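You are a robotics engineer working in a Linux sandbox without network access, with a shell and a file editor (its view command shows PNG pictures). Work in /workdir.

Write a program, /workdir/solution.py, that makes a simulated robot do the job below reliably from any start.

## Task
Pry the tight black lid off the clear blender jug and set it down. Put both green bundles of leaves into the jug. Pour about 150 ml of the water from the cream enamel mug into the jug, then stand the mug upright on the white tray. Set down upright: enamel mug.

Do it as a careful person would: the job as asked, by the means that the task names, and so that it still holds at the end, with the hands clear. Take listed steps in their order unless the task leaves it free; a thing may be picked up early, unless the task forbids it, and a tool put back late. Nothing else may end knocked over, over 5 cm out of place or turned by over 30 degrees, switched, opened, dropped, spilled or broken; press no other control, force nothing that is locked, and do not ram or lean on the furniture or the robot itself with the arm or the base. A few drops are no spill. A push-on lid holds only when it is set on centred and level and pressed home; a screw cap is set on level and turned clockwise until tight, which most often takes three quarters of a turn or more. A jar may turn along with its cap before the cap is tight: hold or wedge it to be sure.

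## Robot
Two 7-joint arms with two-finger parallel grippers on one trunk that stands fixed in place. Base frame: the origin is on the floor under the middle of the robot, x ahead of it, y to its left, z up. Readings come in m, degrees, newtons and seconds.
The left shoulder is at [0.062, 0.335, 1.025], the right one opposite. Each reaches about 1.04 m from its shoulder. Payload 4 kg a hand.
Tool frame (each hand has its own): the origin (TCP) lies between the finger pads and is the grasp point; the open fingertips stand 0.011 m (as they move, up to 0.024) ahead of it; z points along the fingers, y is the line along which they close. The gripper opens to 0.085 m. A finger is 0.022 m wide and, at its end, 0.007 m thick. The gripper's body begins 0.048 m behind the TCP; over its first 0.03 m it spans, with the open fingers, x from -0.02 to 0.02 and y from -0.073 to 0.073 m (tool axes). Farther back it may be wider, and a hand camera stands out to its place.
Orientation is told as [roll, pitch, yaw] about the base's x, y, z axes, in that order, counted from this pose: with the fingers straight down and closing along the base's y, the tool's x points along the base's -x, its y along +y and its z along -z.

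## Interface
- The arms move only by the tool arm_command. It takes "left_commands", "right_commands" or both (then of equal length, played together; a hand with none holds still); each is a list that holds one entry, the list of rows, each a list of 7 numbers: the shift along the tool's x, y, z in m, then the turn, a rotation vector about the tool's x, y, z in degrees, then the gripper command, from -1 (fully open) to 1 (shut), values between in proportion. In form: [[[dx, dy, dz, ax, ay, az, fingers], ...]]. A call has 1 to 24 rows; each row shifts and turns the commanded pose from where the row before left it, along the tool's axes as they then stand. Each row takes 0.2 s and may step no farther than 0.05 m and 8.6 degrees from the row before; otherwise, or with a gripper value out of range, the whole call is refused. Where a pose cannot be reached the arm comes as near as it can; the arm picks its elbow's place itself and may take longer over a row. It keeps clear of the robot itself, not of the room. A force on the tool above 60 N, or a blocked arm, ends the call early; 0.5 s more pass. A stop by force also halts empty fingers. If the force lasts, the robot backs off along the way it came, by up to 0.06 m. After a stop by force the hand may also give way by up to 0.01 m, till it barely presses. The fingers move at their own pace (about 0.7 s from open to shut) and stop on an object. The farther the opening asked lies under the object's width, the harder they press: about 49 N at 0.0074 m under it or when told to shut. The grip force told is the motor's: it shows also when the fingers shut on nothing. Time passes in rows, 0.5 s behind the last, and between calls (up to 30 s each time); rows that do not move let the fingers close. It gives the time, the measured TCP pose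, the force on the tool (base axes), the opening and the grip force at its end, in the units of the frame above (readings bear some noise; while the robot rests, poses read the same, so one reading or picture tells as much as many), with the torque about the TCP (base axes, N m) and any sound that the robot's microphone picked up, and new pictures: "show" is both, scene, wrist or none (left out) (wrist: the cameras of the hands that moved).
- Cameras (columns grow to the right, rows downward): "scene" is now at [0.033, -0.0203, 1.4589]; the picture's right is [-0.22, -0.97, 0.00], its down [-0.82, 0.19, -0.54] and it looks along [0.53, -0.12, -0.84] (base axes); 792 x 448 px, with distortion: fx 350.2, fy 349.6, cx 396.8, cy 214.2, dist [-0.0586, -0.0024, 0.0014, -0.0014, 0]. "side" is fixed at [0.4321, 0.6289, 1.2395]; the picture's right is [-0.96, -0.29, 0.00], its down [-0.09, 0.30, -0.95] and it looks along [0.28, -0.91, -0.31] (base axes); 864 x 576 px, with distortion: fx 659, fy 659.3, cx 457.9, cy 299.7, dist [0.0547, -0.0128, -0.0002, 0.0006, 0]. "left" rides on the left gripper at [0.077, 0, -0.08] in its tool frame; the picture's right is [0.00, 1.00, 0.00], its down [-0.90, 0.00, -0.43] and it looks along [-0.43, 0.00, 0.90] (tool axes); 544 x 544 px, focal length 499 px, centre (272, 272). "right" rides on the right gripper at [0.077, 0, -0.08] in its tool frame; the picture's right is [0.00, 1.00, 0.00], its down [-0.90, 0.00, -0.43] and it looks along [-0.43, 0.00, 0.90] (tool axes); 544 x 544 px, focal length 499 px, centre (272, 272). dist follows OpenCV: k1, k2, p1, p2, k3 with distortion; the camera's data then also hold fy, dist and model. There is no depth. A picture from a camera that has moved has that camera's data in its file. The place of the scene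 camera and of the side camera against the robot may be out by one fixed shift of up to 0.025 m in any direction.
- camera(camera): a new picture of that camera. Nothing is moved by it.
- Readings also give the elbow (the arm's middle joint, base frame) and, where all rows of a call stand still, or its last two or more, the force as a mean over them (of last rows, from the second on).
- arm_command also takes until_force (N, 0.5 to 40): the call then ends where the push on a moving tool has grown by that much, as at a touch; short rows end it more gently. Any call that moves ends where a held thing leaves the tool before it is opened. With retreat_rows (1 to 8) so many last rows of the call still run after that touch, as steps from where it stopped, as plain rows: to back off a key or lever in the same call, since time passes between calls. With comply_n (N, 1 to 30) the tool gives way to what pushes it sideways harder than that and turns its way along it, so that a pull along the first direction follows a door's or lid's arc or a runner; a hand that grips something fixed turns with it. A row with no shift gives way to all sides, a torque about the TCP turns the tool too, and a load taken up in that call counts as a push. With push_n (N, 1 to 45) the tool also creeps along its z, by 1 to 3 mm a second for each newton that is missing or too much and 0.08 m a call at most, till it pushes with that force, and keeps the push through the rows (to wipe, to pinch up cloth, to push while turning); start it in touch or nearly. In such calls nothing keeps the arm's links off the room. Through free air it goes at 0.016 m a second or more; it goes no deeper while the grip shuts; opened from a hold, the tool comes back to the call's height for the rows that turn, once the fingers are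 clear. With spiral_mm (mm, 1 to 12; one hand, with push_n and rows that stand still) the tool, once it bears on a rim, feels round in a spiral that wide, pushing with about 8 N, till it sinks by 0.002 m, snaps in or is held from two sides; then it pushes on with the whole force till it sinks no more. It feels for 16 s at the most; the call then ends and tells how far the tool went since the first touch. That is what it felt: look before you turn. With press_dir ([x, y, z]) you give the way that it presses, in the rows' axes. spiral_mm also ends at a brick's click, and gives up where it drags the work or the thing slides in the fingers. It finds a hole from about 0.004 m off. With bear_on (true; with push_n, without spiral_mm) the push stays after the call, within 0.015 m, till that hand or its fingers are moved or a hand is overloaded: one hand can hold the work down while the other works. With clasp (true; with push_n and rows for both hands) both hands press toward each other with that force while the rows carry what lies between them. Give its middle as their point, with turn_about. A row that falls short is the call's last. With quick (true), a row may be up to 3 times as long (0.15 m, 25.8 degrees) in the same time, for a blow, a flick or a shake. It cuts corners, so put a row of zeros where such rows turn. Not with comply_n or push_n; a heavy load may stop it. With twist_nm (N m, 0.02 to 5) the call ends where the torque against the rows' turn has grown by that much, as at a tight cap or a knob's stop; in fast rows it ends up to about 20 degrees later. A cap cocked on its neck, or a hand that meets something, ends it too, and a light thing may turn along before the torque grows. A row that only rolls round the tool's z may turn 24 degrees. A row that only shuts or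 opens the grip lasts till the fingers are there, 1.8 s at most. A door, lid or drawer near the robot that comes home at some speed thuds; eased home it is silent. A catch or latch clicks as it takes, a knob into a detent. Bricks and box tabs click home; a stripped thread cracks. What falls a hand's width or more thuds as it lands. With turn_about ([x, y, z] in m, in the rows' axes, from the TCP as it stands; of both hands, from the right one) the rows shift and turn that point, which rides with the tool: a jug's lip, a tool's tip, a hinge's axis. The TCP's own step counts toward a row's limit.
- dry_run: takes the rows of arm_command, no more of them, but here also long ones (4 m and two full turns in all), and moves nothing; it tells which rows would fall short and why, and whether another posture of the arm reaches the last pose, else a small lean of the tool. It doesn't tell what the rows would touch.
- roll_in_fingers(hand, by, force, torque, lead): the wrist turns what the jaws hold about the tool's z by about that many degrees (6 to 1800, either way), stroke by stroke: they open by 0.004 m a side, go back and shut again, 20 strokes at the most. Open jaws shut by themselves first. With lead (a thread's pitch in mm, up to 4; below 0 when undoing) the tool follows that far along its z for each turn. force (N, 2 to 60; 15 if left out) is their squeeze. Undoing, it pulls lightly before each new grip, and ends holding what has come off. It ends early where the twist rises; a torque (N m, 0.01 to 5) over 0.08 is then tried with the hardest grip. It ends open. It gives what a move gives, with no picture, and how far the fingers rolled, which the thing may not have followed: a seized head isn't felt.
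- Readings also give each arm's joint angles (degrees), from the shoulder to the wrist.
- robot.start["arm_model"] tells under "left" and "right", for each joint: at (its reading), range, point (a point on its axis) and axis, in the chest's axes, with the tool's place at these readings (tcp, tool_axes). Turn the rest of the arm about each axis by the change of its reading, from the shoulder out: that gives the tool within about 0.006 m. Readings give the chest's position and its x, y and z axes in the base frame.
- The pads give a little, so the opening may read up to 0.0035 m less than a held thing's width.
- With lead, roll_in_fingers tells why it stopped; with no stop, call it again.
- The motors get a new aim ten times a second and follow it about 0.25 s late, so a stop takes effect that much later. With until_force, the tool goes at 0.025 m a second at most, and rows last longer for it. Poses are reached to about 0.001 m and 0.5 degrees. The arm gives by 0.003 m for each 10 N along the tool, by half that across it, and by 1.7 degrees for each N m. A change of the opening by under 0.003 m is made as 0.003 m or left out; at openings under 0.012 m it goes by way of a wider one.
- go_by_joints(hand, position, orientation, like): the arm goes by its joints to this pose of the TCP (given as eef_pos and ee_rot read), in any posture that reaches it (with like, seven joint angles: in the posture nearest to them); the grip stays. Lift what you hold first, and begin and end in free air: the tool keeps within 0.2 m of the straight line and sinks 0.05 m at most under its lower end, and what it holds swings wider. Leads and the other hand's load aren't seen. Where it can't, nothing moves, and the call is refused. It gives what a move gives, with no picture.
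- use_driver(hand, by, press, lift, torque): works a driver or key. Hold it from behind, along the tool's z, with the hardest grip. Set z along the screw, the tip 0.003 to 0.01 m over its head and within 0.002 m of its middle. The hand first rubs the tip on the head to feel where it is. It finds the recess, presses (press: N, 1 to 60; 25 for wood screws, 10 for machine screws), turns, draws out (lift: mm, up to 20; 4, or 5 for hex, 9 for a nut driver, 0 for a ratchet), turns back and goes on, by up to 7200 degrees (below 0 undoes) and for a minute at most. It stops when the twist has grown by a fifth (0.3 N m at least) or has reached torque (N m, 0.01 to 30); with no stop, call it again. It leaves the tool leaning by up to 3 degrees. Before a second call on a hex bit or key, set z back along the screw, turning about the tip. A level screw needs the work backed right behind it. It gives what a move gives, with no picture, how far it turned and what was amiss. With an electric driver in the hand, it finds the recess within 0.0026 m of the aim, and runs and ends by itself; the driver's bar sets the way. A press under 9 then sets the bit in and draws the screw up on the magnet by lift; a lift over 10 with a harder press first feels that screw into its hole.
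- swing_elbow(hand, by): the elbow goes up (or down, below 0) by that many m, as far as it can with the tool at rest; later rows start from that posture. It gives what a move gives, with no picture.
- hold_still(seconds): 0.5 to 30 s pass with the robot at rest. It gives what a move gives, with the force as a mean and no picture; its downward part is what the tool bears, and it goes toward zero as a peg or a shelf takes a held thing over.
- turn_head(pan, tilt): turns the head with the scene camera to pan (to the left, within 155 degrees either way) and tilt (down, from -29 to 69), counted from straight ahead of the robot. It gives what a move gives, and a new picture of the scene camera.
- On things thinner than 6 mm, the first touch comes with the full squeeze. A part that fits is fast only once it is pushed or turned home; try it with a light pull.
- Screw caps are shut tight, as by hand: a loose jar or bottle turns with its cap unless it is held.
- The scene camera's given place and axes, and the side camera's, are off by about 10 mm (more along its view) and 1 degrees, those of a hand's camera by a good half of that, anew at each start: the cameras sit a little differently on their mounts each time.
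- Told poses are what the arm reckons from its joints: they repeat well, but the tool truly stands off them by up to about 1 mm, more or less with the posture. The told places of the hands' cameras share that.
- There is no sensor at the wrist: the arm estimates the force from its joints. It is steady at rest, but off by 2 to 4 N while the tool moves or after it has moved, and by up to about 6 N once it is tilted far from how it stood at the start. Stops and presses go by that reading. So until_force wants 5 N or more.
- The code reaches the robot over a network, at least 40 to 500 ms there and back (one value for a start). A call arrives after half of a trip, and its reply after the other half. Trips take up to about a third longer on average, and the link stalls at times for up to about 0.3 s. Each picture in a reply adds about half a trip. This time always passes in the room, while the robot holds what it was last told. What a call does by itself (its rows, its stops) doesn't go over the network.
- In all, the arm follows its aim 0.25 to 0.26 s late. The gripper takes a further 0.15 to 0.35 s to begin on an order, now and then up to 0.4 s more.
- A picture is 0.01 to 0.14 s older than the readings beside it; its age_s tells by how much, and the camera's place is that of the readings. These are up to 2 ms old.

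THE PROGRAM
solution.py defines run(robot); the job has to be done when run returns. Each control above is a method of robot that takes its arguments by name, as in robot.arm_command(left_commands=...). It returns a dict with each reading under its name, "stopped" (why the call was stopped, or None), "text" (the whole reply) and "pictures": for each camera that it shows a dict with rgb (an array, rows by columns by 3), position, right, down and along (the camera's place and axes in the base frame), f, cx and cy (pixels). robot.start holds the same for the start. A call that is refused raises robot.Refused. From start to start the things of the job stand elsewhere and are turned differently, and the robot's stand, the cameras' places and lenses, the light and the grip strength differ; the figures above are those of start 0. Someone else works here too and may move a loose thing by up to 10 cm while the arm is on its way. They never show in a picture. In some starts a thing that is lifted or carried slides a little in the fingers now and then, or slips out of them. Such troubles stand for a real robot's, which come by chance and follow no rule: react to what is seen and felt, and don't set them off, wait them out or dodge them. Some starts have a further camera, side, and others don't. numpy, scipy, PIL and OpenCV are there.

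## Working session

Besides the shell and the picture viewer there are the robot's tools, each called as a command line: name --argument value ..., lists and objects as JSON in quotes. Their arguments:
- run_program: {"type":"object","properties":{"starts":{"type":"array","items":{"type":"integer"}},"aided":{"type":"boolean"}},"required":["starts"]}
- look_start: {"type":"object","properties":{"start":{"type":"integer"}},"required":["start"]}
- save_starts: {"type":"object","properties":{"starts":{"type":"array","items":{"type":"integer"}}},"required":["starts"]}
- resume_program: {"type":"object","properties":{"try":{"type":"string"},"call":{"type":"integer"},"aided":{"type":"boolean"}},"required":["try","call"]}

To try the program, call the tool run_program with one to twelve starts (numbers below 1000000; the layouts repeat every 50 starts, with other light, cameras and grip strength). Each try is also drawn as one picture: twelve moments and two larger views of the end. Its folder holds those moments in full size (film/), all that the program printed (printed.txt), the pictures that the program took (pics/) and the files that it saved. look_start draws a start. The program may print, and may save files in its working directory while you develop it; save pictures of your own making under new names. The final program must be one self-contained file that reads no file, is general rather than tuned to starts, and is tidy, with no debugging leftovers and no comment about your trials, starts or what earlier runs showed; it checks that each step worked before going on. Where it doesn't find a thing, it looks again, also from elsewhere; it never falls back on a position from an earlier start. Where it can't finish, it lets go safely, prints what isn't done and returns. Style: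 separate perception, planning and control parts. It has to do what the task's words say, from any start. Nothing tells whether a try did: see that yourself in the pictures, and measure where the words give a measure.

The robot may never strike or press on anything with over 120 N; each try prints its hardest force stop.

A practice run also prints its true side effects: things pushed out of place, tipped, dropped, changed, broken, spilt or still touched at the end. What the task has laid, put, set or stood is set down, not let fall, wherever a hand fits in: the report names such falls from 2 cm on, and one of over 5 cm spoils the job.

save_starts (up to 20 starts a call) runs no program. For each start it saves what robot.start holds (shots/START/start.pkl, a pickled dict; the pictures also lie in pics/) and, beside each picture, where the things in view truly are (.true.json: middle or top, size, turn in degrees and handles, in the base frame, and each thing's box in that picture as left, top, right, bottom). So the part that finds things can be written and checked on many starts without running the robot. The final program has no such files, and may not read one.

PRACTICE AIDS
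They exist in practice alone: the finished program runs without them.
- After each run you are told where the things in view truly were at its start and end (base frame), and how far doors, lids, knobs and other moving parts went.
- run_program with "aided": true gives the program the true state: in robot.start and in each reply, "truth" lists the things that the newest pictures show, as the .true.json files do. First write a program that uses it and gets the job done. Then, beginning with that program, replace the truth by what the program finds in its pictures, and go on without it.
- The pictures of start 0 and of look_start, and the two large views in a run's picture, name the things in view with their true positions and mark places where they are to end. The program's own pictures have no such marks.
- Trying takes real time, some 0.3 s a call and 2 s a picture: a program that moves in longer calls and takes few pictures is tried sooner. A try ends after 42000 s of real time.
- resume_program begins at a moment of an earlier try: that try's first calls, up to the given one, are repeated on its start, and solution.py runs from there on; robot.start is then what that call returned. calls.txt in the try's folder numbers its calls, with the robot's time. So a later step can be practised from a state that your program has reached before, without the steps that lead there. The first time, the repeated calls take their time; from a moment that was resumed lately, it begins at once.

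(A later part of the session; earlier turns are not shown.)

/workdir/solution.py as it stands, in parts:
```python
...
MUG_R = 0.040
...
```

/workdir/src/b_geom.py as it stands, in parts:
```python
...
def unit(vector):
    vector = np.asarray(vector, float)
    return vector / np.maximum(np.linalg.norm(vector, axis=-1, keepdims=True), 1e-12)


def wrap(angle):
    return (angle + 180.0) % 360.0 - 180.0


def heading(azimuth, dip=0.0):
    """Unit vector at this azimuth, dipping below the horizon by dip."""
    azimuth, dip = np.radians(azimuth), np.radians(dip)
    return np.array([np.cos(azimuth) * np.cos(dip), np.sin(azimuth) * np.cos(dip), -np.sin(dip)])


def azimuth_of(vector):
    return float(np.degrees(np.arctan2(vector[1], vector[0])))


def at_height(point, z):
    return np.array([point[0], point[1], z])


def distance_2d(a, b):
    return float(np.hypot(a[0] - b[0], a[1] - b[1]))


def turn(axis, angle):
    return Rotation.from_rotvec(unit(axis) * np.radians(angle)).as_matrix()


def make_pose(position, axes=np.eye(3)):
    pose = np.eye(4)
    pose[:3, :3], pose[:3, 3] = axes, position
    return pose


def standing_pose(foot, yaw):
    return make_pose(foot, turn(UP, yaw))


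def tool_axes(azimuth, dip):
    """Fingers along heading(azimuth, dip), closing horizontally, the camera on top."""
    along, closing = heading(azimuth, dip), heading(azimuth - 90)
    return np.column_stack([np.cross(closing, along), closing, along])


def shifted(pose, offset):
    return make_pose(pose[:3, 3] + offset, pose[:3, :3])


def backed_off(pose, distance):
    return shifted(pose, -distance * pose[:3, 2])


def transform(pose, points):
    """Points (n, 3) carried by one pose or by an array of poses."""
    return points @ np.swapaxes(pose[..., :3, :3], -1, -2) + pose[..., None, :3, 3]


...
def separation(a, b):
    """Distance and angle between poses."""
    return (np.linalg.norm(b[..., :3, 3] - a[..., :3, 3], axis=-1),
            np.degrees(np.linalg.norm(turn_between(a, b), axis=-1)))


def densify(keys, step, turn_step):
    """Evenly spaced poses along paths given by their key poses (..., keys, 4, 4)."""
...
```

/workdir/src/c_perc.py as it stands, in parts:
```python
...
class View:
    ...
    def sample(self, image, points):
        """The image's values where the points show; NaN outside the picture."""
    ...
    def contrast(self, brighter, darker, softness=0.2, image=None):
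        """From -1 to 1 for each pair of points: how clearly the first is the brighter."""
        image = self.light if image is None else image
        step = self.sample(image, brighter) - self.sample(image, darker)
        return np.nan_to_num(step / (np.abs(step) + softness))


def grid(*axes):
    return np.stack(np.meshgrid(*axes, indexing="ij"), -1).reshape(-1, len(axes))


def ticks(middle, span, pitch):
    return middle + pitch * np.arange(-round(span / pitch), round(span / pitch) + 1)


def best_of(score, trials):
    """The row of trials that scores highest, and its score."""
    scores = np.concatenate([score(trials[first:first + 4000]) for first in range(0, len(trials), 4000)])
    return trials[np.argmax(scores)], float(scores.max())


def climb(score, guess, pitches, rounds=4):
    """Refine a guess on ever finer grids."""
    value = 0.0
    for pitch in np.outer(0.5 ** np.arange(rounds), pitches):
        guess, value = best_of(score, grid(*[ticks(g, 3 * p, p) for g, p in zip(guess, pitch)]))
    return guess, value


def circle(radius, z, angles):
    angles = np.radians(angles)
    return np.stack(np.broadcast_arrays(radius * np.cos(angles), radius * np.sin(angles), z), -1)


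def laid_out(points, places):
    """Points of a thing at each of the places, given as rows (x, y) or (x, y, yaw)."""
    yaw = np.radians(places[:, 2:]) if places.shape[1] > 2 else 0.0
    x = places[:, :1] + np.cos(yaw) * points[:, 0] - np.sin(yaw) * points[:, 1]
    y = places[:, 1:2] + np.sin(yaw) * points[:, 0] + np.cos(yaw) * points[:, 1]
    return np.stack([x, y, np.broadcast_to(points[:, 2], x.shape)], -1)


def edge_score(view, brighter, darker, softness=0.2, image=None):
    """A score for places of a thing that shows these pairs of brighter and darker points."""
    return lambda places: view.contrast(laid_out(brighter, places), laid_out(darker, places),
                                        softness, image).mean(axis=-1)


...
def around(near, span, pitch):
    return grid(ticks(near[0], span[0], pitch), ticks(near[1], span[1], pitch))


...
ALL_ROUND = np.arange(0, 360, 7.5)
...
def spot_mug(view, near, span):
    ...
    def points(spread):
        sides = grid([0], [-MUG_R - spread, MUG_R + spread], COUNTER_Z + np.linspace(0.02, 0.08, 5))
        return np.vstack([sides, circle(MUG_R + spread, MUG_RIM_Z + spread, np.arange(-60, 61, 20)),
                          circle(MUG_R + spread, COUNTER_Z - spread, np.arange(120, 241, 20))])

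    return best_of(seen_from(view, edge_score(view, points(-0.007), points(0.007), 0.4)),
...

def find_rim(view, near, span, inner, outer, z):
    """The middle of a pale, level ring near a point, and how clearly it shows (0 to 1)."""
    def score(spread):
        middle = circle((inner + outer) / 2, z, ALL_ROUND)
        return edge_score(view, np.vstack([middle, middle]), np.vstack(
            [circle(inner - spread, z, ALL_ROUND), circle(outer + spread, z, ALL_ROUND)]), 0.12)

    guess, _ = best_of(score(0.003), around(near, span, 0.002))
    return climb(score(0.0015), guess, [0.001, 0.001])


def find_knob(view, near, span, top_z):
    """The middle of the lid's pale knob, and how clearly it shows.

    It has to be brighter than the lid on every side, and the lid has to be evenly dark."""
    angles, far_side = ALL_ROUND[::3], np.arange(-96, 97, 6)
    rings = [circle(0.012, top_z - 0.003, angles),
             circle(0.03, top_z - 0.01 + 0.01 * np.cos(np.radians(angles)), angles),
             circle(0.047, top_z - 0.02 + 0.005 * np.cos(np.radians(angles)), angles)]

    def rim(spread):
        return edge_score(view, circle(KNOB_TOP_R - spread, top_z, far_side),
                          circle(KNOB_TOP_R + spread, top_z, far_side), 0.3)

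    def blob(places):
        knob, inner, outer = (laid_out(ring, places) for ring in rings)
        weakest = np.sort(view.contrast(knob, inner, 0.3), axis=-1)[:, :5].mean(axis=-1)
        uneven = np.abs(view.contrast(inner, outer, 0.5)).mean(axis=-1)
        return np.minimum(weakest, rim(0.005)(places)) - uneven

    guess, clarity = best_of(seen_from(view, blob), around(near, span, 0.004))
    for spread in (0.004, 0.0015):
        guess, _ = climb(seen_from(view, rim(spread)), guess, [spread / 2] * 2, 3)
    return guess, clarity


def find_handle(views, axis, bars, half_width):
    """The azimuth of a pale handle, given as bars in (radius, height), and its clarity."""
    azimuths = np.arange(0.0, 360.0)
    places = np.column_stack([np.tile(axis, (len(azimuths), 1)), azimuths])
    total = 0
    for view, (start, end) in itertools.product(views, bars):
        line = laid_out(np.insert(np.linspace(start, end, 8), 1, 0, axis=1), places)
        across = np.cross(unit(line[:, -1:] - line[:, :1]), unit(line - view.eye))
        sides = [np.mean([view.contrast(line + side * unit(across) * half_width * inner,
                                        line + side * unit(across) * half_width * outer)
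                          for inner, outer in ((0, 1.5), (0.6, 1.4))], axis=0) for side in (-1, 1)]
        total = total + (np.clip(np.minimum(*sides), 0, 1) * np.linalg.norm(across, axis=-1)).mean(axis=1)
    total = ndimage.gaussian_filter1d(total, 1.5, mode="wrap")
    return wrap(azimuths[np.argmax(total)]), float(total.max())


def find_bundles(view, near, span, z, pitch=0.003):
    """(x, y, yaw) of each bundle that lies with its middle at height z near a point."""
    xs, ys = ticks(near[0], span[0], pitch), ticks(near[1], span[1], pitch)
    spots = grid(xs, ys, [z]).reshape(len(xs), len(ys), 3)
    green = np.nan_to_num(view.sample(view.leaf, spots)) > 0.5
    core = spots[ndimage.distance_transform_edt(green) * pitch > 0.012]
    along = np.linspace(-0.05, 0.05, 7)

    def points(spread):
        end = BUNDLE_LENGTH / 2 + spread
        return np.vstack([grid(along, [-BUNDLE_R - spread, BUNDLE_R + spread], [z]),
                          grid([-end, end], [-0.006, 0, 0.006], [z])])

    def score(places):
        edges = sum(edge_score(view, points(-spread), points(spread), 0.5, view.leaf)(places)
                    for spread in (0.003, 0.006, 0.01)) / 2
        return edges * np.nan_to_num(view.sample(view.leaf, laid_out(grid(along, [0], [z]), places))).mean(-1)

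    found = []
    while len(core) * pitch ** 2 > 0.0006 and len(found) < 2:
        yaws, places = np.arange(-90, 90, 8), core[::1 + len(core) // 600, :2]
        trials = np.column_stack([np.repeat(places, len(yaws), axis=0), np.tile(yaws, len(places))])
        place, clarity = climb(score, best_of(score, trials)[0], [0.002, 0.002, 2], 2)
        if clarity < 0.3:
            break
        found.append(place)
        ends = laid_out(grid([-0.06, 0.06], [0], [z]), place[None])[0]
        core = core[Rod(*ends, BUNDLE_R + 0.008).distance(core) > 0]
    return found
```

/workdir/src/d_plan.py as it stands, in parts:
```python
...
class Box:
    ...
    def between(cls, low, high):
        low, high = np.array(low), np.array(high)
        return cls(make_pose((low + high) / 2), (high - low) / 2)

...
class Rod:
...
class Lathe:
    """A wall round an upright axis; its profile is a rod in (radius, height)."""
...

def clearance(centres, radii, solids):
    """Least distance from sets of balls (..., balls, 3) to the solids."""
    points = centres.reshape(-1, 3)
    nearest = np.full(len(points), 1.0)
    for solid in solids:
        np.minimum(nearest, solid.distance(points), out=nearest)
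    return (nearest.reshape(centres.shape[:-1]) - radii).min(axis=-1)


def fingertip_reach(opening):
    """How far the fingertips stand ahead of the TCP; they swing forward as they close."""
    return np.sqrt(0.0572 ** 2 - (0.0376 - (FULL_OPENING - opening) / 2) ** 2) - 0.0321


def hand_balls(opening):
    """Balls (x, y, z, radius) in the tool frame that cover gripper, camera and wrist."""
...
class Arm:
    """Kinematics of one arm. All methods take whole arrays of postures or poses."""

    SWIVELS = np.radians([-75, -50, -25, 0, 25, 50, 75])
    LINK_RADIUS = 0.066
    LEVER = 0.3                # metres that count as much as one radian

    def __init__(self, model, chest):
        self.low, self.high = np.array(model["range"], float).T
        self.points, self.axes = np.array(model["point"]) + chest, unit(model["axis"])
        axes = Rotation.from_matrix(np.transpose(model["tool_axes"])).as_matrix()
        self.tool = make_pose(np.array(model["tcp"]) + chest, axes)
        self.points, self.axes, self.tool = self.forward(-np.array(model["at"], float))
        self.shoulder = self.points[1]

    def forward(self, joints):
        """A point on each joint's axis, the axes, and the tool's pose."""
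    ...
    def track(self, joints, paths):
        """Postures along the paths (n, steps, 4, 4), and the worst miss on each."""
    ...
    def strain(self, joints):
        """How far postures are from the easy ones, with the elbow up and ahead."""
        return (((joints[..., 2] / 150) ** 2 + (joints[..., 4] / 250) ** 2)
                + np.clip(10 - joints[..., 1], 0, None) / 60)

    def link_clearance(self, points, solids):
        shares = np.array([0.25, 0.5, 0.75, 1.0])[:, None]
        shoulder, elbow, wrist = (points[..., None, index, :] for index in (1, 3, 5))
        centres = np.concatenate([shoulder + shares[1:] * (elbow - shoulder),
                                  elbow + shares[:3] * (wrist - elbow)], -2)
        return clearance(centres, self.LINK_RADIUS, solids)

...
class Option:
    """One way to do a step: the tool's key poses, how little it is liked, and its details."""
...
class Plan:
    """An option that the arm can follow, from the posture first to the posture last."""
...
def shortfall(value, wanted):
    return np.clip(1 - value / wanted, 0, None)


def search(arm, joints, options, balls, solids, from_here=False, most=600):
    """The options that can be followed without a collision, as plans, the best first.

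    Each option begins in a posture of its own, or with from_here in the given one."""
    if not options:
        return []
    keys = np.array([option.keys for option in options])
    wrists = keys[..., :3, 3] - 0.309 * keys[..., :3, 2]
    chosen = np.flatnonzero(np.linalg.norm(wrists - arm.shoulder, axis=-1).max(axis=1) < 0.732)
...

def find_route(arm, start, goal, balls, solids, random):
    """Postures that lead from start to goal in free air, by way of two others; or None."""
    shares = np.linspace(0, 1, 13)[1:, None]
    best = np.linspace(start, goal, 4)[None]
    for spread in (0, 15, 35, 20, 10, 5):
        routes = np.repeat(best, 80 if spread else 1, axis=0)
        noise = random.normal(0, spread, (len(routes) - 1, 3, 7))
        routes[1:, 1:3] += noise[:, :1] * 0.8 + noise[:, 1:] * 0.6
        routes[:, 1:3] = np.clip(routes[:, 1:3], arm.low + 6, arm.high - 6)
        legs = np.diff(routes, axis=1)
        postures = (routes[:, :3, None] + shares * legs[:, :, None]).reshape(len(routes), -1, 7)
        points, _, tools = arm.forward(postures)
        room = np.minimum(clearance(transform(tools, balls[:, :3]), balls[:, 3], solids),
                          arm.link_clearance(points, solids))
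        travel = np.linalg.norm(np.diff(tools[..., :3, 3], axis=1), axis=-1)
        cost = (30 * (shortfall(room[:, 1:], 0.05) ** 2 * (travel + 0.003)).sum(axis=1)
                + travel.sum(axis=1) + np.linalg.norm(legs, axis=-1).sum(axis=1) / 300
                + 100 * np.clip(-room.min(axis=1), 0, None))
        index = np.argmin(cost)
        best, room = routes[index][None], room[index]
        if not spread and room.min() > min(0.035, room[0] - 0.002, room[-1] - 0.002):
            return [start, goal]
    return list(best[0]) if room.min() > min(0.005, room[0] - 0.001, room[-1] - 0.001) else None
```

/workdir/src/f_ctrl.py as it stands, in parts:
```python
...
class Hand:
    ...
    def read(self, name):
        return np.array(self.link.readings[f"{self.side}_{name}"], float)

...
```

View /workdir/dev/m1.jpg

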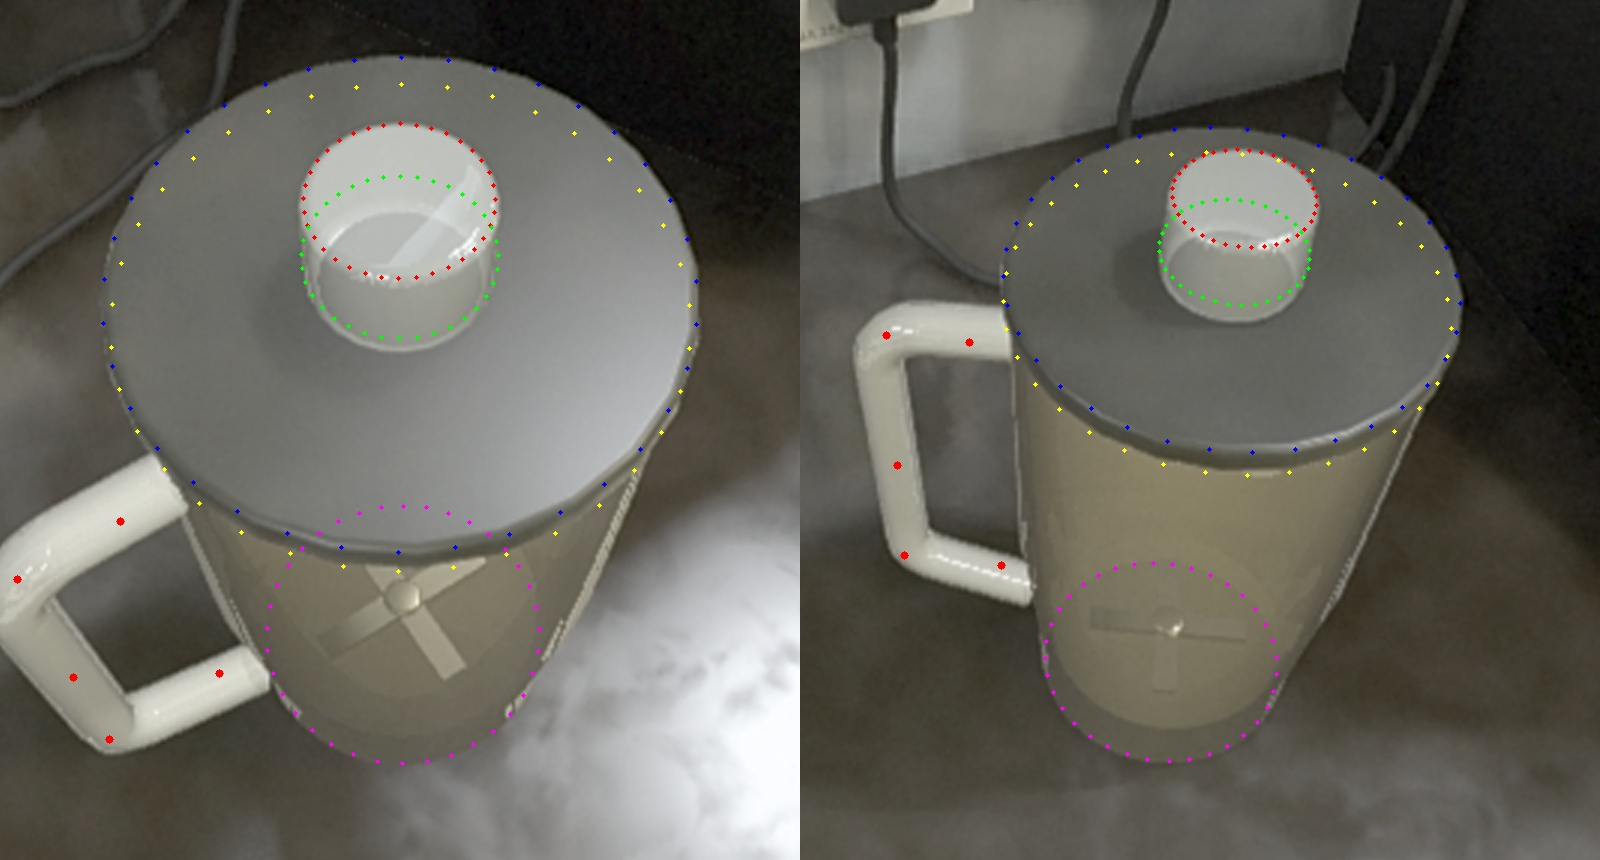

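```bash
cd /workdir && cat > src/a_head.py <<'E'
"""Pry the lid off a blender jug, put two bundles of leaves in, pour in 150 ml of water
and stand the mug on the tray.

Parts, in order: dimensions, geometry, perception, planning, control, the job.
Lengths are in metres and angles in degrees. A pose is a 4 x 4 matrix in the base frame.
"""
import itertools
from dataclasses import dataclass, field, replace

import cv2
import numpy as np
from scipy import ndimage
from scipy.optimize import brentq, least_squares
from scipy.spatial import cKDTree
from scipy.spatial.transform import Rotation

# ======================================================================================
# Dimensions
# ======================================================================================


@dataclass(frozen=True)
class Vessel:
    """A round vessel. Its frame is at its foot, with x toward the handle."""
    foot_r: float
    rim_r: float
    height: float
    handle_r: float            # from the axis to the middle of the handle's upright bar
    handle_z: tuple            # heights of the handle's lower and upper bar
    bar_r: float
    wall: float = 0.003

    @property
    def bars(self):
        low, high = self.handle_z
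        corners = np.array([(self.foot_r, 0, low), (self.handle_r, 0, low),
                            (self.handle_r, 0, high), (self.rim_r + 0.008, 0, high)])
        return list(zip(corners, corners[1:]))


JUG = Vessel(0.043, 0.056, 0.185, 0.093, (0.048, 0.162), 0.0075)
MUG = Vessel(0.038, 0.040, 0.090, 0.063, (0.022, 0.073), 0.005)
JUG_FLOOR = 0.022              # with the blades
MUG_FLOOR = 0.003
WATER_ML = 150.0

LID_R, LID_PLATE, LID_HEIGHT = 0.061, 0.012, 0.036
KNOB_R, KNOB_TOP_R = 0.0195, 0.018
BUNDLE_LENGTH, BUNDLE_R = 0.15, 0.021

COUNTER_Z, COUNTER_DEPTH = 0.76, 0.47
OVEN_FRONT, OVEN_BACK = 0.08, 0.44             # behind the counter's front edge
TRAY_HALF, TRAY_FLOOR_Z, TRAY_RIM_Z = np.array([0.19, 0.12]), 0.764, 0.776
BOX_HALF, BOX_TOP_Z = np.array([0.13, 0.09]), 0.83

FULL_OPENING = 0.085
PAD_CORNERS = ((-0.007, 0.0), (0.009, 0.0))    # (x, z from the tip) of its innermost and top points
PAD_EDGE_X = -0.011
CAMERA_PLACE, CAMERA_DIP = np.array([0.077, 0.0, -0.08]), 25.5
UP = np.array([0.0, 0.0, 1.0])


class Failed(Exception):
    """A step could not be done."""


class Slipped(Failed):
    """A held thing left the fingers."""

E
python3 - <<'E'
s=open('/workdir/src/c_perc.py').read()
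s=s.replace('''        sides = grid([0], [-MUG_R - spread, MUG_R + spread], COUNTER_Z + np.linspace(0.02, 0.08, 5))
        return np.vstack([sides, circle(MUG_R + spread, MUG_RIM_Z + spread, np.arange(-60, 61, 20)),
                          circle(MUG_R + spread, COUNTER_Z - spread, np.arange(120, 241, 20))])
''','''        radius = MUG.rim_r + spread
        return np.vstack([grid([0], [-radius, radius], np.linspace(0.02, 0.08, 5)),
                          circle(radius, MUG.height + spread, np.arange(-60, 61, 20)),
                          circle(radius, -spread, np.arange(120, 241, 20))]) + COUNTER_Z * UP
''')
a=s.index('def find_rim');b=s.index('def find_knob')
s=s[:a]+'''def rim_marks(vessel, spread):
    """Points on a vessel's pale rim and, in step with them, points inside and outside it."""
    middle, inner, outer = (circle(vessel.rim_r + offset, vessel.height, ALL_ROUND)
                            for offset in (-vessel.wall / 2, -vessel.wall - spread, spread))
    return np.vstack([middle, middle]), np.vstack([inner, outer])


def find_rim(view, vessel, near, span):
    """The foot of a vessel that stands near a point, by its rim, and how clearly that shows."""
    def score(spread):
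        return edge_score(view, *(marks + near[2] * UP for marks in rim_marks(vessel, spread)), 0.12)

    guess, _ = best_of(score(0.003), around(near, (span, span), 0.002))
    guess, clarity = climb(score(0.0015), guess, [0.001, 0.001])
    return at_height(guess, near[2]), clarity


'''+s[b:]
s=s.replace('''def find_knob(view, near, span, top_z):
    """The middle of the lid's pale knob, and how clearly it shows.

    It has to be brighter than the lid on every side, and the lid has to be evenly dark."""
    angles, far_side = ALL_ROUND[::3], np.arange(-96, 97, 6)
''','''def find_lid(view, near, span):
    """The middle of the lid's underside, by its pale knob, and how clearly that shows.

    The knob has to be brighter than the lid on every side, and the lid evenly dark."""
    angles, far_side, top_z = ALL_ROUND[::3], np.arange(-96, 97, 6), near[2] + LID_HEIGHT
''').replace('''[spread / 2] * 2, 3)
    return guess, clarity''','''[spread / 2] * 2, 3)
    return at_height(guess, near[2]), clarity''')
a=s.index('def find_handle');b=s.index('def find_bundles')
s=s[:a]+'''def find_handle(vessel, sightings):
    """The azimuth of a pale handle, from (view, foot) pairs, and its lead over any other."""
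    azimuths, total = np.arange(360.0), 0
    for (view, foot), bar in itertools.product(sightings, vessel.bars[1:]):
        line = laid_out(np.linspace(*bar, 10)[1:-1] + foot[2] * UP, grid([foot[0]], [foot[1]], azimuths))
        across = np.cross(unit(line[:, -1:] - line[:, :1]), unit(line - view.eye))
        sides = [np.mean([view.contrast(line + inner * side, line + outer * side)
                          for inner, outer in ((0, 1.5), (0.6, 1.4))], axis=0)
                 for side in (vessel.bar_r * unit(across), -vessel.bar_r * unit(across))]
        total += (np.clip(np.minimum(*sides), 0, 1) * np.linalg.norm(across, axis=-1)).mean(axis=1)
    total = ndimage.gaussian_filter1d(total, 1.5, mode="wrap")
    best = azimuths[np.argmax(total)]
    return wrap(best), total.max() - total[np.abs(wrap(azimuths - best)) > 15].max()


'''+s[b:]
s+='''

def find_leaves(views, jug):
    """Points in and over the jug's mouth that look green in every view."""
    points = grid(ticks(0, 0.06, 0.004), ticks(0, 0.06, 0.004), ticks(JUG.height + 0.02, 0.05, 0.004))
    points = points[np.hypot(points[:, 0], points[:, 1]) < JUG.rim_r]
    green = [view.sample(view.leaf, transform(jug, points)) > 0.5 for view in views]
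    return points[np.all(green, axis=0)]


def fit_held_mug(view, expected):
    """The pose of the mug right under the hand's camera, by its rim, and how clearly it shows."""
    def poses(changes):
        moved = np.tile(np.eye(4), (len(changes), 1, 1))
        tilts = np.column_stack([changes[:, 3:], np.zeros(len(changes))])
        moved[:, :3, :3] = Rotation.from_rotvec(tilts, degrees=True).as_matrix()
        moved[:, :3, 3] = changes[:, :3] + MUG.height * (UP - moved[:, :3, 2])
        return expected @ moved

    def score(spread):
        marks = rim_marks(MUG, spread)
        return lambda changes: view.contrast(*(transform(poses(changes), points) for points in marks),
                                             0.12).mean(axis=-1)

    change, _ = best_of(score(0.002), grid(*[ticks(0, 0.008, 0.002)] * 2, ticks(0, 0.016, 0.002),
                                           *[ticks(0, 8, 4)] * 2))
    for spread, pitch in ((0.001, 0.001), (0.0005, 0.0004)):
        change, clarity = climb(score(spread), change, [pitch] * 3 + [pitch * 1500] * 2, 1)
    return poses(change[None])[0], clarity


def find_water(view, mug):
    """Millilitres in the mug, by the bluish water's edge on the far wall, and its clarity."""
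    depths = np.arange(MUG_FLOOR, MUG.height - 0.004, 0.0002)
    far_side = azimuth_of(mug[:3, 3] - view.eye) + np.arange(-60, 61, 2)
    middles = transform(mug, depths[:, None] * UP)
    wall = middles[:, None] + circle(MUG.rim_r - MUG.wall, 0, far_side)
    blueness = view.sample(np.log(view.rgb[..., 2] / view.rgb[..., 0]), wall)
    step = -ndimage.gaussian_filter1d(np.nan_to_num(blueness), 3, axis=0, order=1) * 7.5
    step = np.nanmedian(np.where(np.isnan(blueness), np.nan, step), axis=1)
    depth = depths[np.nanargmax(step)] - MUG_FLOOR
    return 1e6 * np.pi * (MUG.rim_r - MUG.wall) ** 2 * depth, np.nanmax(step)
'''
open('/workdir/src/c_perc.py','w').write(s)

s=open('/workdir/src/d_plan.py').read()
s=s.replace('''def clearance(centres''','''class Cloud:
    def __init__(self, points, radius):
        self.tree, self.radius = cKDTree(points), radius

    def distance(self, points):
        return np.minimum(self.tree.query(points, distance_upper_bound=0.1)[0], 0.1) - self.radius


def clearance(centres''')
s=s.replace('''def fingertip_reach''','''def clearance_along(paths, balls, solids):
    """Least clearance of balls that ride along paths (..., poses, 4, 4)."""
    return clearance(transform(paths, balls[:, :3]), balls[:, 3], solids).min(axis=-1)


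def fingertip_reach''')
a=s.index('def search(');b=s.index('def find_route')
s=s[:a]+'''def search(arm, joints, options, balls, solids, from_here=False):
    """Yield the options that can be followed without a collision, as plans, good ones first.

    Each option begins in a posture of its own, or with from_here in the given one."""
    def within_reach(option):
        wrists = np.array([key[:3, 3] - Arm.HAND * key[:3, 2] for key in option.keys[from_here:]])
        return np.linalg.norm(wrists - arm.shoulder, axis=-1).max() < Arm.WRIST_REACH

    options = sorted(filter(within_reach, options), key=lambda option: option.cost)
    for first in range(0, len(options), 100):
        yield from try_options(arm, joints, options[first:first + 100], balls, solids, from_here)


def try_options(arm, joints, options, balls, solids, from_here):
    paths = densify(np.array([option.keys for option in options]), 0.025, 8)
    room = clearance_along(paths, balls, solids)
    cost = np.array([option.cost for option in options]) + shortfall(room, 0.015)
    free = np.flatnonzero(room > 0)
    if not len(free):
        return []
    starts = np.tile(joints, (len(free), 1, 1)) if from_here else arm.postures(paths[free, 0])
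    owner, starts = np.repeat(free, starts.shape[1]), starts.reshape(-1, 7)
    cost = cost[owner] + np.abs(starts - joints).mean(axis=1) / 150 + arm.strain(starts)
    trial = np.flatnonzero(arm.slack(starts) > (-90 if from_here else 6))
    trial = trial[np.argsort(cost[trial] + 1.5 * shortfall(arm.slack(starts[trial]), 30) ** 2)[:500]]
    if not len(trial):
        return []

    postures, miss = arm.track(starts[trial], paths[owner[trial]])
    slack = arm.slack(postures)[:, from_here:].min(axis=1)
    room = arm.link_clearance(arm.forward(postures)[0], solids).min(axis=1)
    total = cost[trial] + 1.5 * shortfall(slack, 30) ** 2 + 1.5 * shortfall(room, 0.06) ** 2
    plans = {}
    for index in np.argsort(total):
        if miss[index] < 0.008 and slack[index] > 4 and room[index] > 0:
            option = options[owner[trial[index]]]
            plans.setdefault(id(option), Plan(option.keys, total[index], option.detail,
                                              postures[index, 0], postures[index, -1]))
    return list(plans.values())


'''+s[b:]
s=s.replace('''    LINK_RADIUS = 0.066
''','''    LINK_RADIUS = 0.066
    HAND = 0.309               # from the wrist to the TCP
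    WRIST_REACH = 0.732
''')
open('/workdir/src/d_plan.py','w').write(s)
E
cat > src/e_task.py <<'E'


# ======================================================================================
# Planning: the world's model, grips and paths
# ======================================================================================

BODY = [Box.between([-0.25, -0.5, 0], [0.25, 0.5, 0.77]),
        Rod(np.array([-0.03, 0, 0.7]), np.array([-0.03, 0, 1.5]), 0.09)]
KNOB_OPENING, HANDLE_OPENING, BUNDLE_OPENING, RIM_OPENING = 0.062, 0.042, 0.056, 0.02
BUNDLE_GRIP = 0.028            # from the grip to the bundle's near end
STEEPEST_POUR = 85.0


def handle_solids(vessel, pose):
    return [Rod(*transform(pose, np.array(bar)), vessel.bar_r) for bar in vessel.bars]


def wall_solid(vessel, pose):
    half = vessel.wall / 2
    profile = np.array([(vessel.foot_r, 0), (vessel.rim_r, vessel.height)]) + (-half, pose[2, 3] - half)
    return Lathe(pose[:2, 3], Rod(*profile, half))


def core_solid(vessel, pose):
    return Rod(*transform(pose, np.outer([0.04, vessel.height - 0.045], UP)), vessel.foot_r)


def lid_solids(pose):
    z = pose[2, 3]
    return [Lathe(pose[:2, 3], Rod(np.array([0, z + 0.005]), np.array([LID_R - 0.005, z + 0.003]), 0.005)),
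            Rod(*transform(pose, np.outer([0.012, 0.022], UP)), KNOB_R)]


def bundle_solid(pose):
    ends = np.outer([-1, 1], [BUNDLE_LENGTH / 2 - 0.022, 0, 0])
    return Rod(*transform(pose, ends), BUNDLE_R - 0.003)


def ring_of_balls(radius, z, size, count):
    centres = circle(radius - size, z, np.arange(count) * 360 / count)
    return np.column_stack([centres, np.full(count, size)])


def vessel_balls(vessel):
    levels = np.linspace(0.008, vessel.height - 0.008, round(vessel.height / 0.035) + 1)
    radii = np.interp(levels, [0, vessel.height], [vessel.foot_r, vessel.rim_r]) + 0.001
    rings = [ring_of_balls(radius, z, min(z, vessel.height - z, 0.025), 14 if z in levels[[0, -1]] else 7)
             for radius, z in zip(radii, levels)]
    handle = [(*point, vessel.bar_r + 0.001) for bar in vessel.bars for point in np.linspace(*bar, 4)[1:]]
    return np.vstack([*rings, handle])


JUG_BALLS, MUG_BALLS = vessel_balls(JUG), vessel_balls(MUG)
LID_BALLS = np.vstack([ring_of_balls(LID_R + 0.002, 0.008, 0.008, 20), ring_of_balls(0.035, 0.012, 0.012, 5)])
BUNDLE_BALLS = np.array([(x, 0, 0, BUNDLE_R) for x in np.linspace(-0.056, 0.056, 6)])


@dataclass
class World:
    """What is known of the room, and the poses of the things that no hand holds."""
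    front: float = 0.5
    oven_side: float = -0.44
    surveyed: bool = False
    tray: np.ndarray = None
    box: np.ndarray = None
    jug: np.ndarray = None
    mug: np.ndarray = None
    lid: np.ndarray = None     # once it lies apart from the jug
    lid_on: bool = True
    bundles: list = field(default_factory=list)
    leaves: np.ndarray = field(default_factory=lambda: np.zeros((0, 3)))     # in the jug's frame

    @property
    def seated_lid(self):
        return shifted(self.jug, JUG.height * UP)

    def solids(self, *without):
        front, side, wall = self.front, self.oven_side, self.front + COUNTER_DEPTH
        parts = {
            "counter": [Box.between([front, -2, 0], [2, 2, COUNTER_Z]),
                        Box.between([front - 0.045, -2, 0], [2, 2, COUNTER_Z - 0.04])],
            "wall": [Box.between([wall - 0.022, -2, 0], [2, 2, 3]),
                     Box.between([wall - 0.06, side, 0], [2, side + 0.3, 0.95])],
            "oven": [Box.between([front + OVEN_FRONT, -2, 0], [2, side, 1.26]),
                     Box.between([front + 0.03, -2, 1.1], [2, side - 0.02, 1.17])]}
        if not self.surveyed:
            parts["unknown"] = [Box.between([front, -2, 0], [2, 2, 0.99])]
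        if self.tray is not None:
            corners = transform(self.tray, np.array([(1, 1, 0), (1, -1, 0), (-1, -1, 0), (-1, 1, 0)])
                                * [*TRAY_HALF - 0.004, 0] + 0.008 * UP)
            parts["tray"] = [Box(self.tray, np.array([*TRAY_HALF, 0]))] + [
                Rod(corners[index - 1], corners[index], 0.004) for index in range(4)]
        if self.box is not None:
            parts["box"] = [Box(self.box, np.array([*BOX_HALF, BOX_TOP_Z - COUNTER_Z]))]
        for name, vessel, pose in (("jug", JUG, self.jug), ("mug", MUG, self.mug)):
            if pose is not None:
                parts[f"{name} wall"] = [wall_solid(vessel, pose)]
                parts[f"{name} inside"] = [core_solid(vessel, pose)]
                parts[f"{name} handle"] = handle_solids(vessel, pose)
        if self.jug is not None and self.lid_on:
            parts["jug lid"] = lid_solids(self.seated_lid)
        if self.jug is not None and len(self.leaves):
            parts["jug leaves"] = [Cloud(transform(self.jug, self.leaves), 0.002)]
        if self.lid is not None:
            parts["lid"] = lid_solids(self.lid)
        parts["bundles"] = [bundle_solid(pose) for pose in self.bundles]
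        return [solid for name, solids in parts.items() if not name.startswith(without) for solid in solids]

    def inside_tray(self, points):
        """How far points lie within the tray's outline; below zero outside it."""
        return -Box(self.tray, np.array([*TRAY_HALF, 1])).distance(np.atleast_2d(points))

    def on_surface(self, point):
        return at_height(point, TRAY_FLOOR_Z if self.inside_tray(at_height(point, 1)) > 0 else COUNTER_Z)

    def level_spots(self, radius):
        """Points where a foot of this radius stands wholly on the counter or on the tray."""
        spots = grid(self.front + np.arange(radius + 0.02, COUNTER_DEPTH - radius - 0.04, 0.015),
                     np.arange(self.oven_side + radius + 0.02, 0.4, 0.015), [COUNTER_Z])
        inside = self.inside_tray(spots)
        spots[inside > 0, 2] = TRAY_FLOOR_Z
        cords = ((spots[:, 0] + radius > self.front + COUNTER_DEPTH - 0.11)
                 & (spots[:, 1] - radius < self.oven_side + 0.25))
        return spots[((inside > radius + 0.025) | (inside < -radius - 0.012)) & ~cords]

    def room_for(self, balls, poses, *without):
        """Clearance of a thing at each of the poses from all but what it stands on."""
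        return clearance_along(poses[:, None], balls, self.solids("counter", "tray", *without))


def grip_at(point, axes, width, depth):
    """The tool's pose that has the point between its pads, depth behind the fingertips."""
    return make_pose(point - (fingertip_reach(width) - depth) * axes[:, 2], axes)


def approach(grips, distance):
    """Options that come along the fingers to each of the grips."""
    return [replace(grip, keys=[backed_off(grip.keys[0], distance), *grip.keys]) for grip in grips]


def look_options(target, distances, dips, azimuth=None):
    """Poses that put the target in the middle of the hand's picture; the first values are best."""
    options = []
    for distance, dip, toward in itertools.product(distances, dips, range(-90, 91, 15)):
        axes = tool_axes(toward, dip - CAMERA_DIP + 4)
        eye = target - distance * heading(toward, dip)
        cost = abs(dip - dips[0]) / 30 + 5 * abs(distance - distances[0])
        options.append(Option([make_pose(eye - axes @ CAMERA_PLACE, axes)],
                              cost + (0 if azimuth is None else abs(toward - azimuth) / 60)))
    return options


def knob_grips(lid):
    grips = []
    for azimuth, dip in itertools.product(range(-120, 121, 15), (62, 75, 88, 50, 40)):
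        depth = (0.015 - 0.011 * np.cos(np.radians(dip))) / np.sin(np.radians(dip))
        pose = grip_at(lid[:3, 3] + (LID_PLATE + 0.018) * UP, tool_axes(azimuth, dip), 2 * KNOB_R, depth)
        grips.append(Option([pose], max(62 - dip, 0) / 40))
    return grips


def handle_grips(jug):
    grips, inward = [], azimuth_of(jug[:3, 0]) + 180
    for swing, dip, z in itertools.product(range(-90, 91, 15), (20, 35, 10), (0.09, 0.11)):
        bar = transform(jug, np.array([(JUG.handle_r, 0, z)]))[0]
        pose = grip_at(bar, tool_axes(inward + swing, dip), 2 * JUG.bar_r, 0.015)
        grips.append(Option([pose], (swing / 90) ** 2 + abs(dip - 20) / 50 + 5 * (z - 0.09)))
    return grips


def rim_grips(jug):
    """Pinches on the jug's wall from above, leaning as the wall does."""
    grips, lean = [], np.degrees(np.arctan2(JUG.rim_r - JUG.foot_r, JUG.height))
    for azimuth, side, dip in itertools.product(range(-135, 136, 15), (-90, 90), (85, 70, 58, 46)):
        outward = heading(azimuth + side)
        axes = turn(np.cross(UP, outward), lean) @ tool_axes(azimuth, dip)
        point = jug[:3, 3] + (JUG.rim_r - 0.002) * outward + (JUG.height - 0.008) * UP
        grips.append(Option([grip_at(point, axes, JUG.wall, 0.012)], (85 - dip) / 80))
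    return grips


def mug_grips(mug):
    """Grips across the mug's body, as deep as the palm allows, reached from the side."""
    grips = []
    for azimuth, dip in itertools.product(range(-120, 91, 8), (15, 30, 45, 60, 75)):
        under_rim = (0.0485 - MUG.rim_r * np.cos(np.radians(dip))) / np.sin(np.radians(dip))
        pose = grip_at(mug[:3, 3] + (MUG.height - under_rim) * UP, tool_axes(azimuth, dip), 0.079, 0.010)
        for slope in {dip, 15}:
            hover = shifted(pose, -0.085 * heading(azimuth, slope))
            grips.append(Option([hover, pose], (dip - 15) / 60 + (slope - 15) / 100))
    return grips


def bundle_grips(bundle):
    """Slanting grips near either end; a bundle that lies askew turns as the fingers close.

    Each option's detail is the bundle's pose in the tool's frame, with x to its far end."""
    grips, fingers = [], hand_balls(BUNDLE_OPENING)
    floor = bundle[2, 3] - BUNDLE_R
    for end, skew, roll, dip in itertools.product((0, 180), (0, -14, 14, -28, 28, -40, 40),
                                                  (0, -12, 12, -24, 24), (28, 38, 48)):
        azimuth, reach = azimuth_of(bundle[:3, 0]) + end, BUNDLE_LENGTH / 2 - BUNDLE_GRIP
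        point, along = bundle[:3, 3] - reach * heading(azimuth), heading(azimuth + skew)
        pose = grip_at(point, turn(along, roll) @ tool_axes(azimuth + skew, dip), 0.038, 0.012)
        lowest = (transform(pose, fingers[:, :3])[:, 2] - fingers[:, 3]).min()
        pose = shifted(pose, max(floor + 0.004 - lowest, 0) * UP)
        held = np.linalg.inv(pose) @ make_pose(point + reach * along,
                                               turn(along, roll) @ turn(UP, azimuth + skew))
        hover = shifted(backed_off(pose, 0.045), 0.05 * UP)
        grips.append(Option([hover, pose], (skew / 30) ** 2 + (roll / 22) ** 2 + (dip - 28) / 50, held))
    return grips


def insertion_options(jug, held, azimuths, top_offset, foot_offset):
    """Ways to lower a held bundle into the jug, end first, with the camera underneath.

    The offsets are from the jug's axis, away from the wrist. The detail is that azimuth."""
    options = []
    for azimuth, top_z in itertools.product(azimuths, np.arange(0.004, 0.05, 0.008)):
        top = jug[:3, 3] + top_offset * heading(azimuth) + (JUG.height + top_z) * UP
        down = unit((foot_offset - top_offset) * heading(azimuth) - BUNDLE_LENGTH * UP)
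        across = heading(azimuth - 90)
        deep = make_pose(top + BUNDLE_LENGTH / 2 * down, np.column_stack([down, across, np.cross(down, across)]))
        above = make_pose(at_height(deep[:3, 3] - top_offset / 2 * heading(azimuth),
                                    jug[2, 3] + JUG.height + BUNDLE_LENGTH / 2 + 0.02), deep[:3, :3])
        options.append(Option([pose @ np.linalg.inv(held) for pose in (above, deep)], 30 * top_z, azimuth))
    return options


def jug_paths(world, target):
    """Low ways for the jug to a target, as (cost, key poses), that keep clear of the rest."""
    source, solids = world.jug, world.solids("jug", "counter")
    change = wrap(azimuth_of(target[:3, 0]) - azimuth_of(source[:3, 0]))
    squeeze = max(0.002 - world.room_for(JUG_BALLS, np.array([source, target]), "jug").min(), 0)
    paths = []
    for lift, share, aside in itertools.product((0.008, 0.024, 0.06), (0.5, 0, 1), (0, 0.05)):
        z = max(source[2, 3], target[2, 3]) + lift
        middle = at_height(source[:3, 3] + target[:3, 3], 2 * z) / 2 + [0, aside, 0]
        keys = [make_pose(at_height(source[:3, 3], z), source[:3, :3]),
                make_pose(middle, turn(UP, share * change) @ source[:3, :3]),
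                make_pose(at_height(target[:3, 3], z), target[:3, :3])]
        room = clearance_along(densify(np.array(keys), 0.015, 8), JUG_BALLS, solids) + squeeze
        if room > 0:
            paths.append((10 * lift + 6 * aside + shortfall(room, 0.01) + 0.1 * (share != 0.5),
                          [source, *keys, target]))
    return sorted(paths, key=lambda path: path[0])[:2]


def carry_options(world, grips, opening, target):
    """Take the jug by one of the grips, carry it to the target, and draw back."""
    grips = approach(grips, 0.07)
    room = clearance_along(densify(np.array([grip.keys for grip in grips]), 0.008, 8), hand_balls(opening),
                           [solid for solid in world.solids("jug wall", "jug inside", "jug lid")])
    options = []
    for (cost, path), index in itertools.product(jug_paths(world, target), np.flatnonzero(room > 0)):
        hover, grip = grips[index].keys
        keys = [pose @ np.linalg.inv(world.jug) @ grip for pose in path]
        options.append(Option([hover, *keys, backed_off(keys[-1], 0.07)],
                              cost + grips[index].cost + 2 * shortfall(room[index], 0.01), target))
    return options


def work_places(world, shoulder):
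    """Poses for the jug within easy reach of this shoulder, the likeliest first."""
    here, yaw = world.jug[:3, 3], azimuth_of(world.jug[:3, 0])
    places = []
    for spot, change in itertools.product([here, *world.level_spots(JUG.foot_r)[::2]], range(-120, 121, 20)):
        reach, travel = distance_2d(spot, shoulder), distance_2d(spot, here)
        facing = wrap(yaw + change - azimuth_of(shoulder - spot))
        if reach < 0.9 and abs(facing) < 110 and travel < 0.45:
            places.append((8 * max(reach - 0.78, 0) + (facing / 75) ** 2 + (change / 110) ** 2 + 2 * travel
                           + 0.8 * (spot[2] > here[2]) + 0.7 * bool(travel or change),
                           standing_pose(spot, yaw + change)))
    poses = np.array([pose for _, pose in places]).reshape(-1, 4, 4)
    room = world.room_for(JUG_BALLS, poses, "jug")
    cost = np.array([cost for cost, _ in places]) + shortfall(room, 0.05)
    chosen = []
    for index in np.argsort(cost):
        apart = (distance + angle / 700 for distance, angle in (separation(poses[index], pose) for pose in chosen))
        if (room[index] > 0.01 or np.allclose(poses[index], world.jug)) and all(gap > 0.04 for gap in apart):
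            chosen.append(poses[index])
            yield poses[index]


def placing_options(start, held, places, carry_z, turns):
    """Carry a thing upright to just over one of the places, given as (cost, point).

    The last key is where the hand draws back to."""
    thing, options = start @ held, []
    raised = make_pose(at_height(thing[:3, 3], max(thing[2, 3], carry_z)), thing[:3, :3])
    for (cost, point), change in itertools.product(places, turns):
        over = standing_pose(at_height(point, raised[2, 3]), azimuth_of(thing[:3, 0]) + change)
        low = make_pose(point + 0.012 * UP, over[:3, :3])
        keys = [pose @ np.linalg.inv(held) for pose in (raised, over, low)]
        options.append(Option([start, *keys, backed_off(keys[-1], 0.07)], cost + abs(change) / 150, point))
    return options


def lid_places(world, home):
    """Free spots for the lid, off the way that the jug takes home, and off the tray if possible."""
    spots = world.level_spots(LID_R - 0.01)
    room = world.room_for(LID_BALLS, np.array([make_pose(spot) for spot in spots]), "lid")
    way = Rod(world.jug[:3, 3], home[:3, 3] + 1e-6, 0.118).distance(spots)
    cost = (shortfall(room, 0.04) + 2 * shortfall(way, 0.04) + 2 * (spots[:, 2] > COUNTER_Z)
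            + 2 * np.linalg.norm(spots - world.jug[:3, 3], axis=1) + 3 * np.clip(spots[:, 1] - world.jug[1, 3], 0, 1))
    return [(cost[index], spots[index]) for index in np.argsort(cost) if min(room[index], way[index]) > 0.008]


def mug_places(world):
    """Free spots on the tray, the ones well inside it and well over the counter first."""
    spots = world.level_spots(MUG.rim_r)
    spots = spots[spots[:, 2] > COUNTER_Z]
    cost = (2 * shortfall(world.inside_tray(spots), 0.1) + 2 * shortfall(spots[:, 0] - world.front, 0.14)
            + 0.5 * np.abs(spots[:, 1] - 0.3))
    return list(zip(cost, spots))


def water_kept(tilt):
    """Millilitres that the mug can hold at this tilt."""
    radius = MUG.rim_r - MUG.wall
    from_lip = (np.arange(200) + 0.5) * radius / 100
    depth = np.clip(MUG.height - MUG_FLOOR - from_lip * np.tan(np.radians(tilt)), 0, None)
    return 1e6 * np.sum(depth * 2 * np.sqrt(from_lip * (2 * radius - from_lip))) * radius / 100


def tilt_keeping(millilitres):
    millilitres = np.clip(millilitres, water_kept(STEEPEST_POUR), water_kept(0))
    return brentq(lambda tilt: water_kept(tilt) - millilitres, 0, STEEPEST_POUR)


@dataclass
class Pour:
    """Tipping the mug toward an azimuth, with its lip kept close over a point of the jug's mouth."""
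    point: np.ndarray
    azimuth: float
    mug_yaw: float
    held: np.ndarray

    def tool_pose(self, tilt):
        toward = heading(self.azimuth)
        tipping = turn(np.cross(UP, toward), tilt)
        drop = min(MUG.height * np.cos(np.radians(tilt)), 0.04 / np.tan(np.radians(max(tilt, 1))))
        foot = self.point + drop * UP - tipping @ (MUG.rim_r * toward + MUG.height * UP)
        return make_pose(foot, tipping @ turn(UP, self.mug_yaw)) @ np.linalg.inv(self.held)


def pour_options(jug, start, held, tilt):
    """Carry the mug from the tool's pose start to over the jug and tip it by tilt."""
    mug, options = start @ held, []
    pointing = azimuth_of(np.cross(UP, start[:3, 1]))
    handle = azimuth_of(mug[:3, 0]) - pointing
    for azimuth, lip, height in itertools.product(range(-105, 31, 15), (90, -90, 65, -65, 35, -35, 0),
                                                  (0.01, 0.02, 0.032, 0.045, 0.06)):
        point = jug[:3, 3] - 0.02 * heading(azimuth + lip) + (JUG.height + height) * UP
        pour = Pour(point, azimuth + lip, azimuth + handle, held)
        keys = [pour.tool_pose(angle) for angle in (0, 25, 50, max(tilt, 51))]
        raised = make_pose(at_height(start[:3, 3], max(start[2, 3], keys[0][2, 3])), start[:3, :3])
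        if abs(wrap(lip - handle)) > 50:
            options.append(Option([start, raised, *keys], 30 * height, pour))
    return options
E
```

```text
(no output)
```

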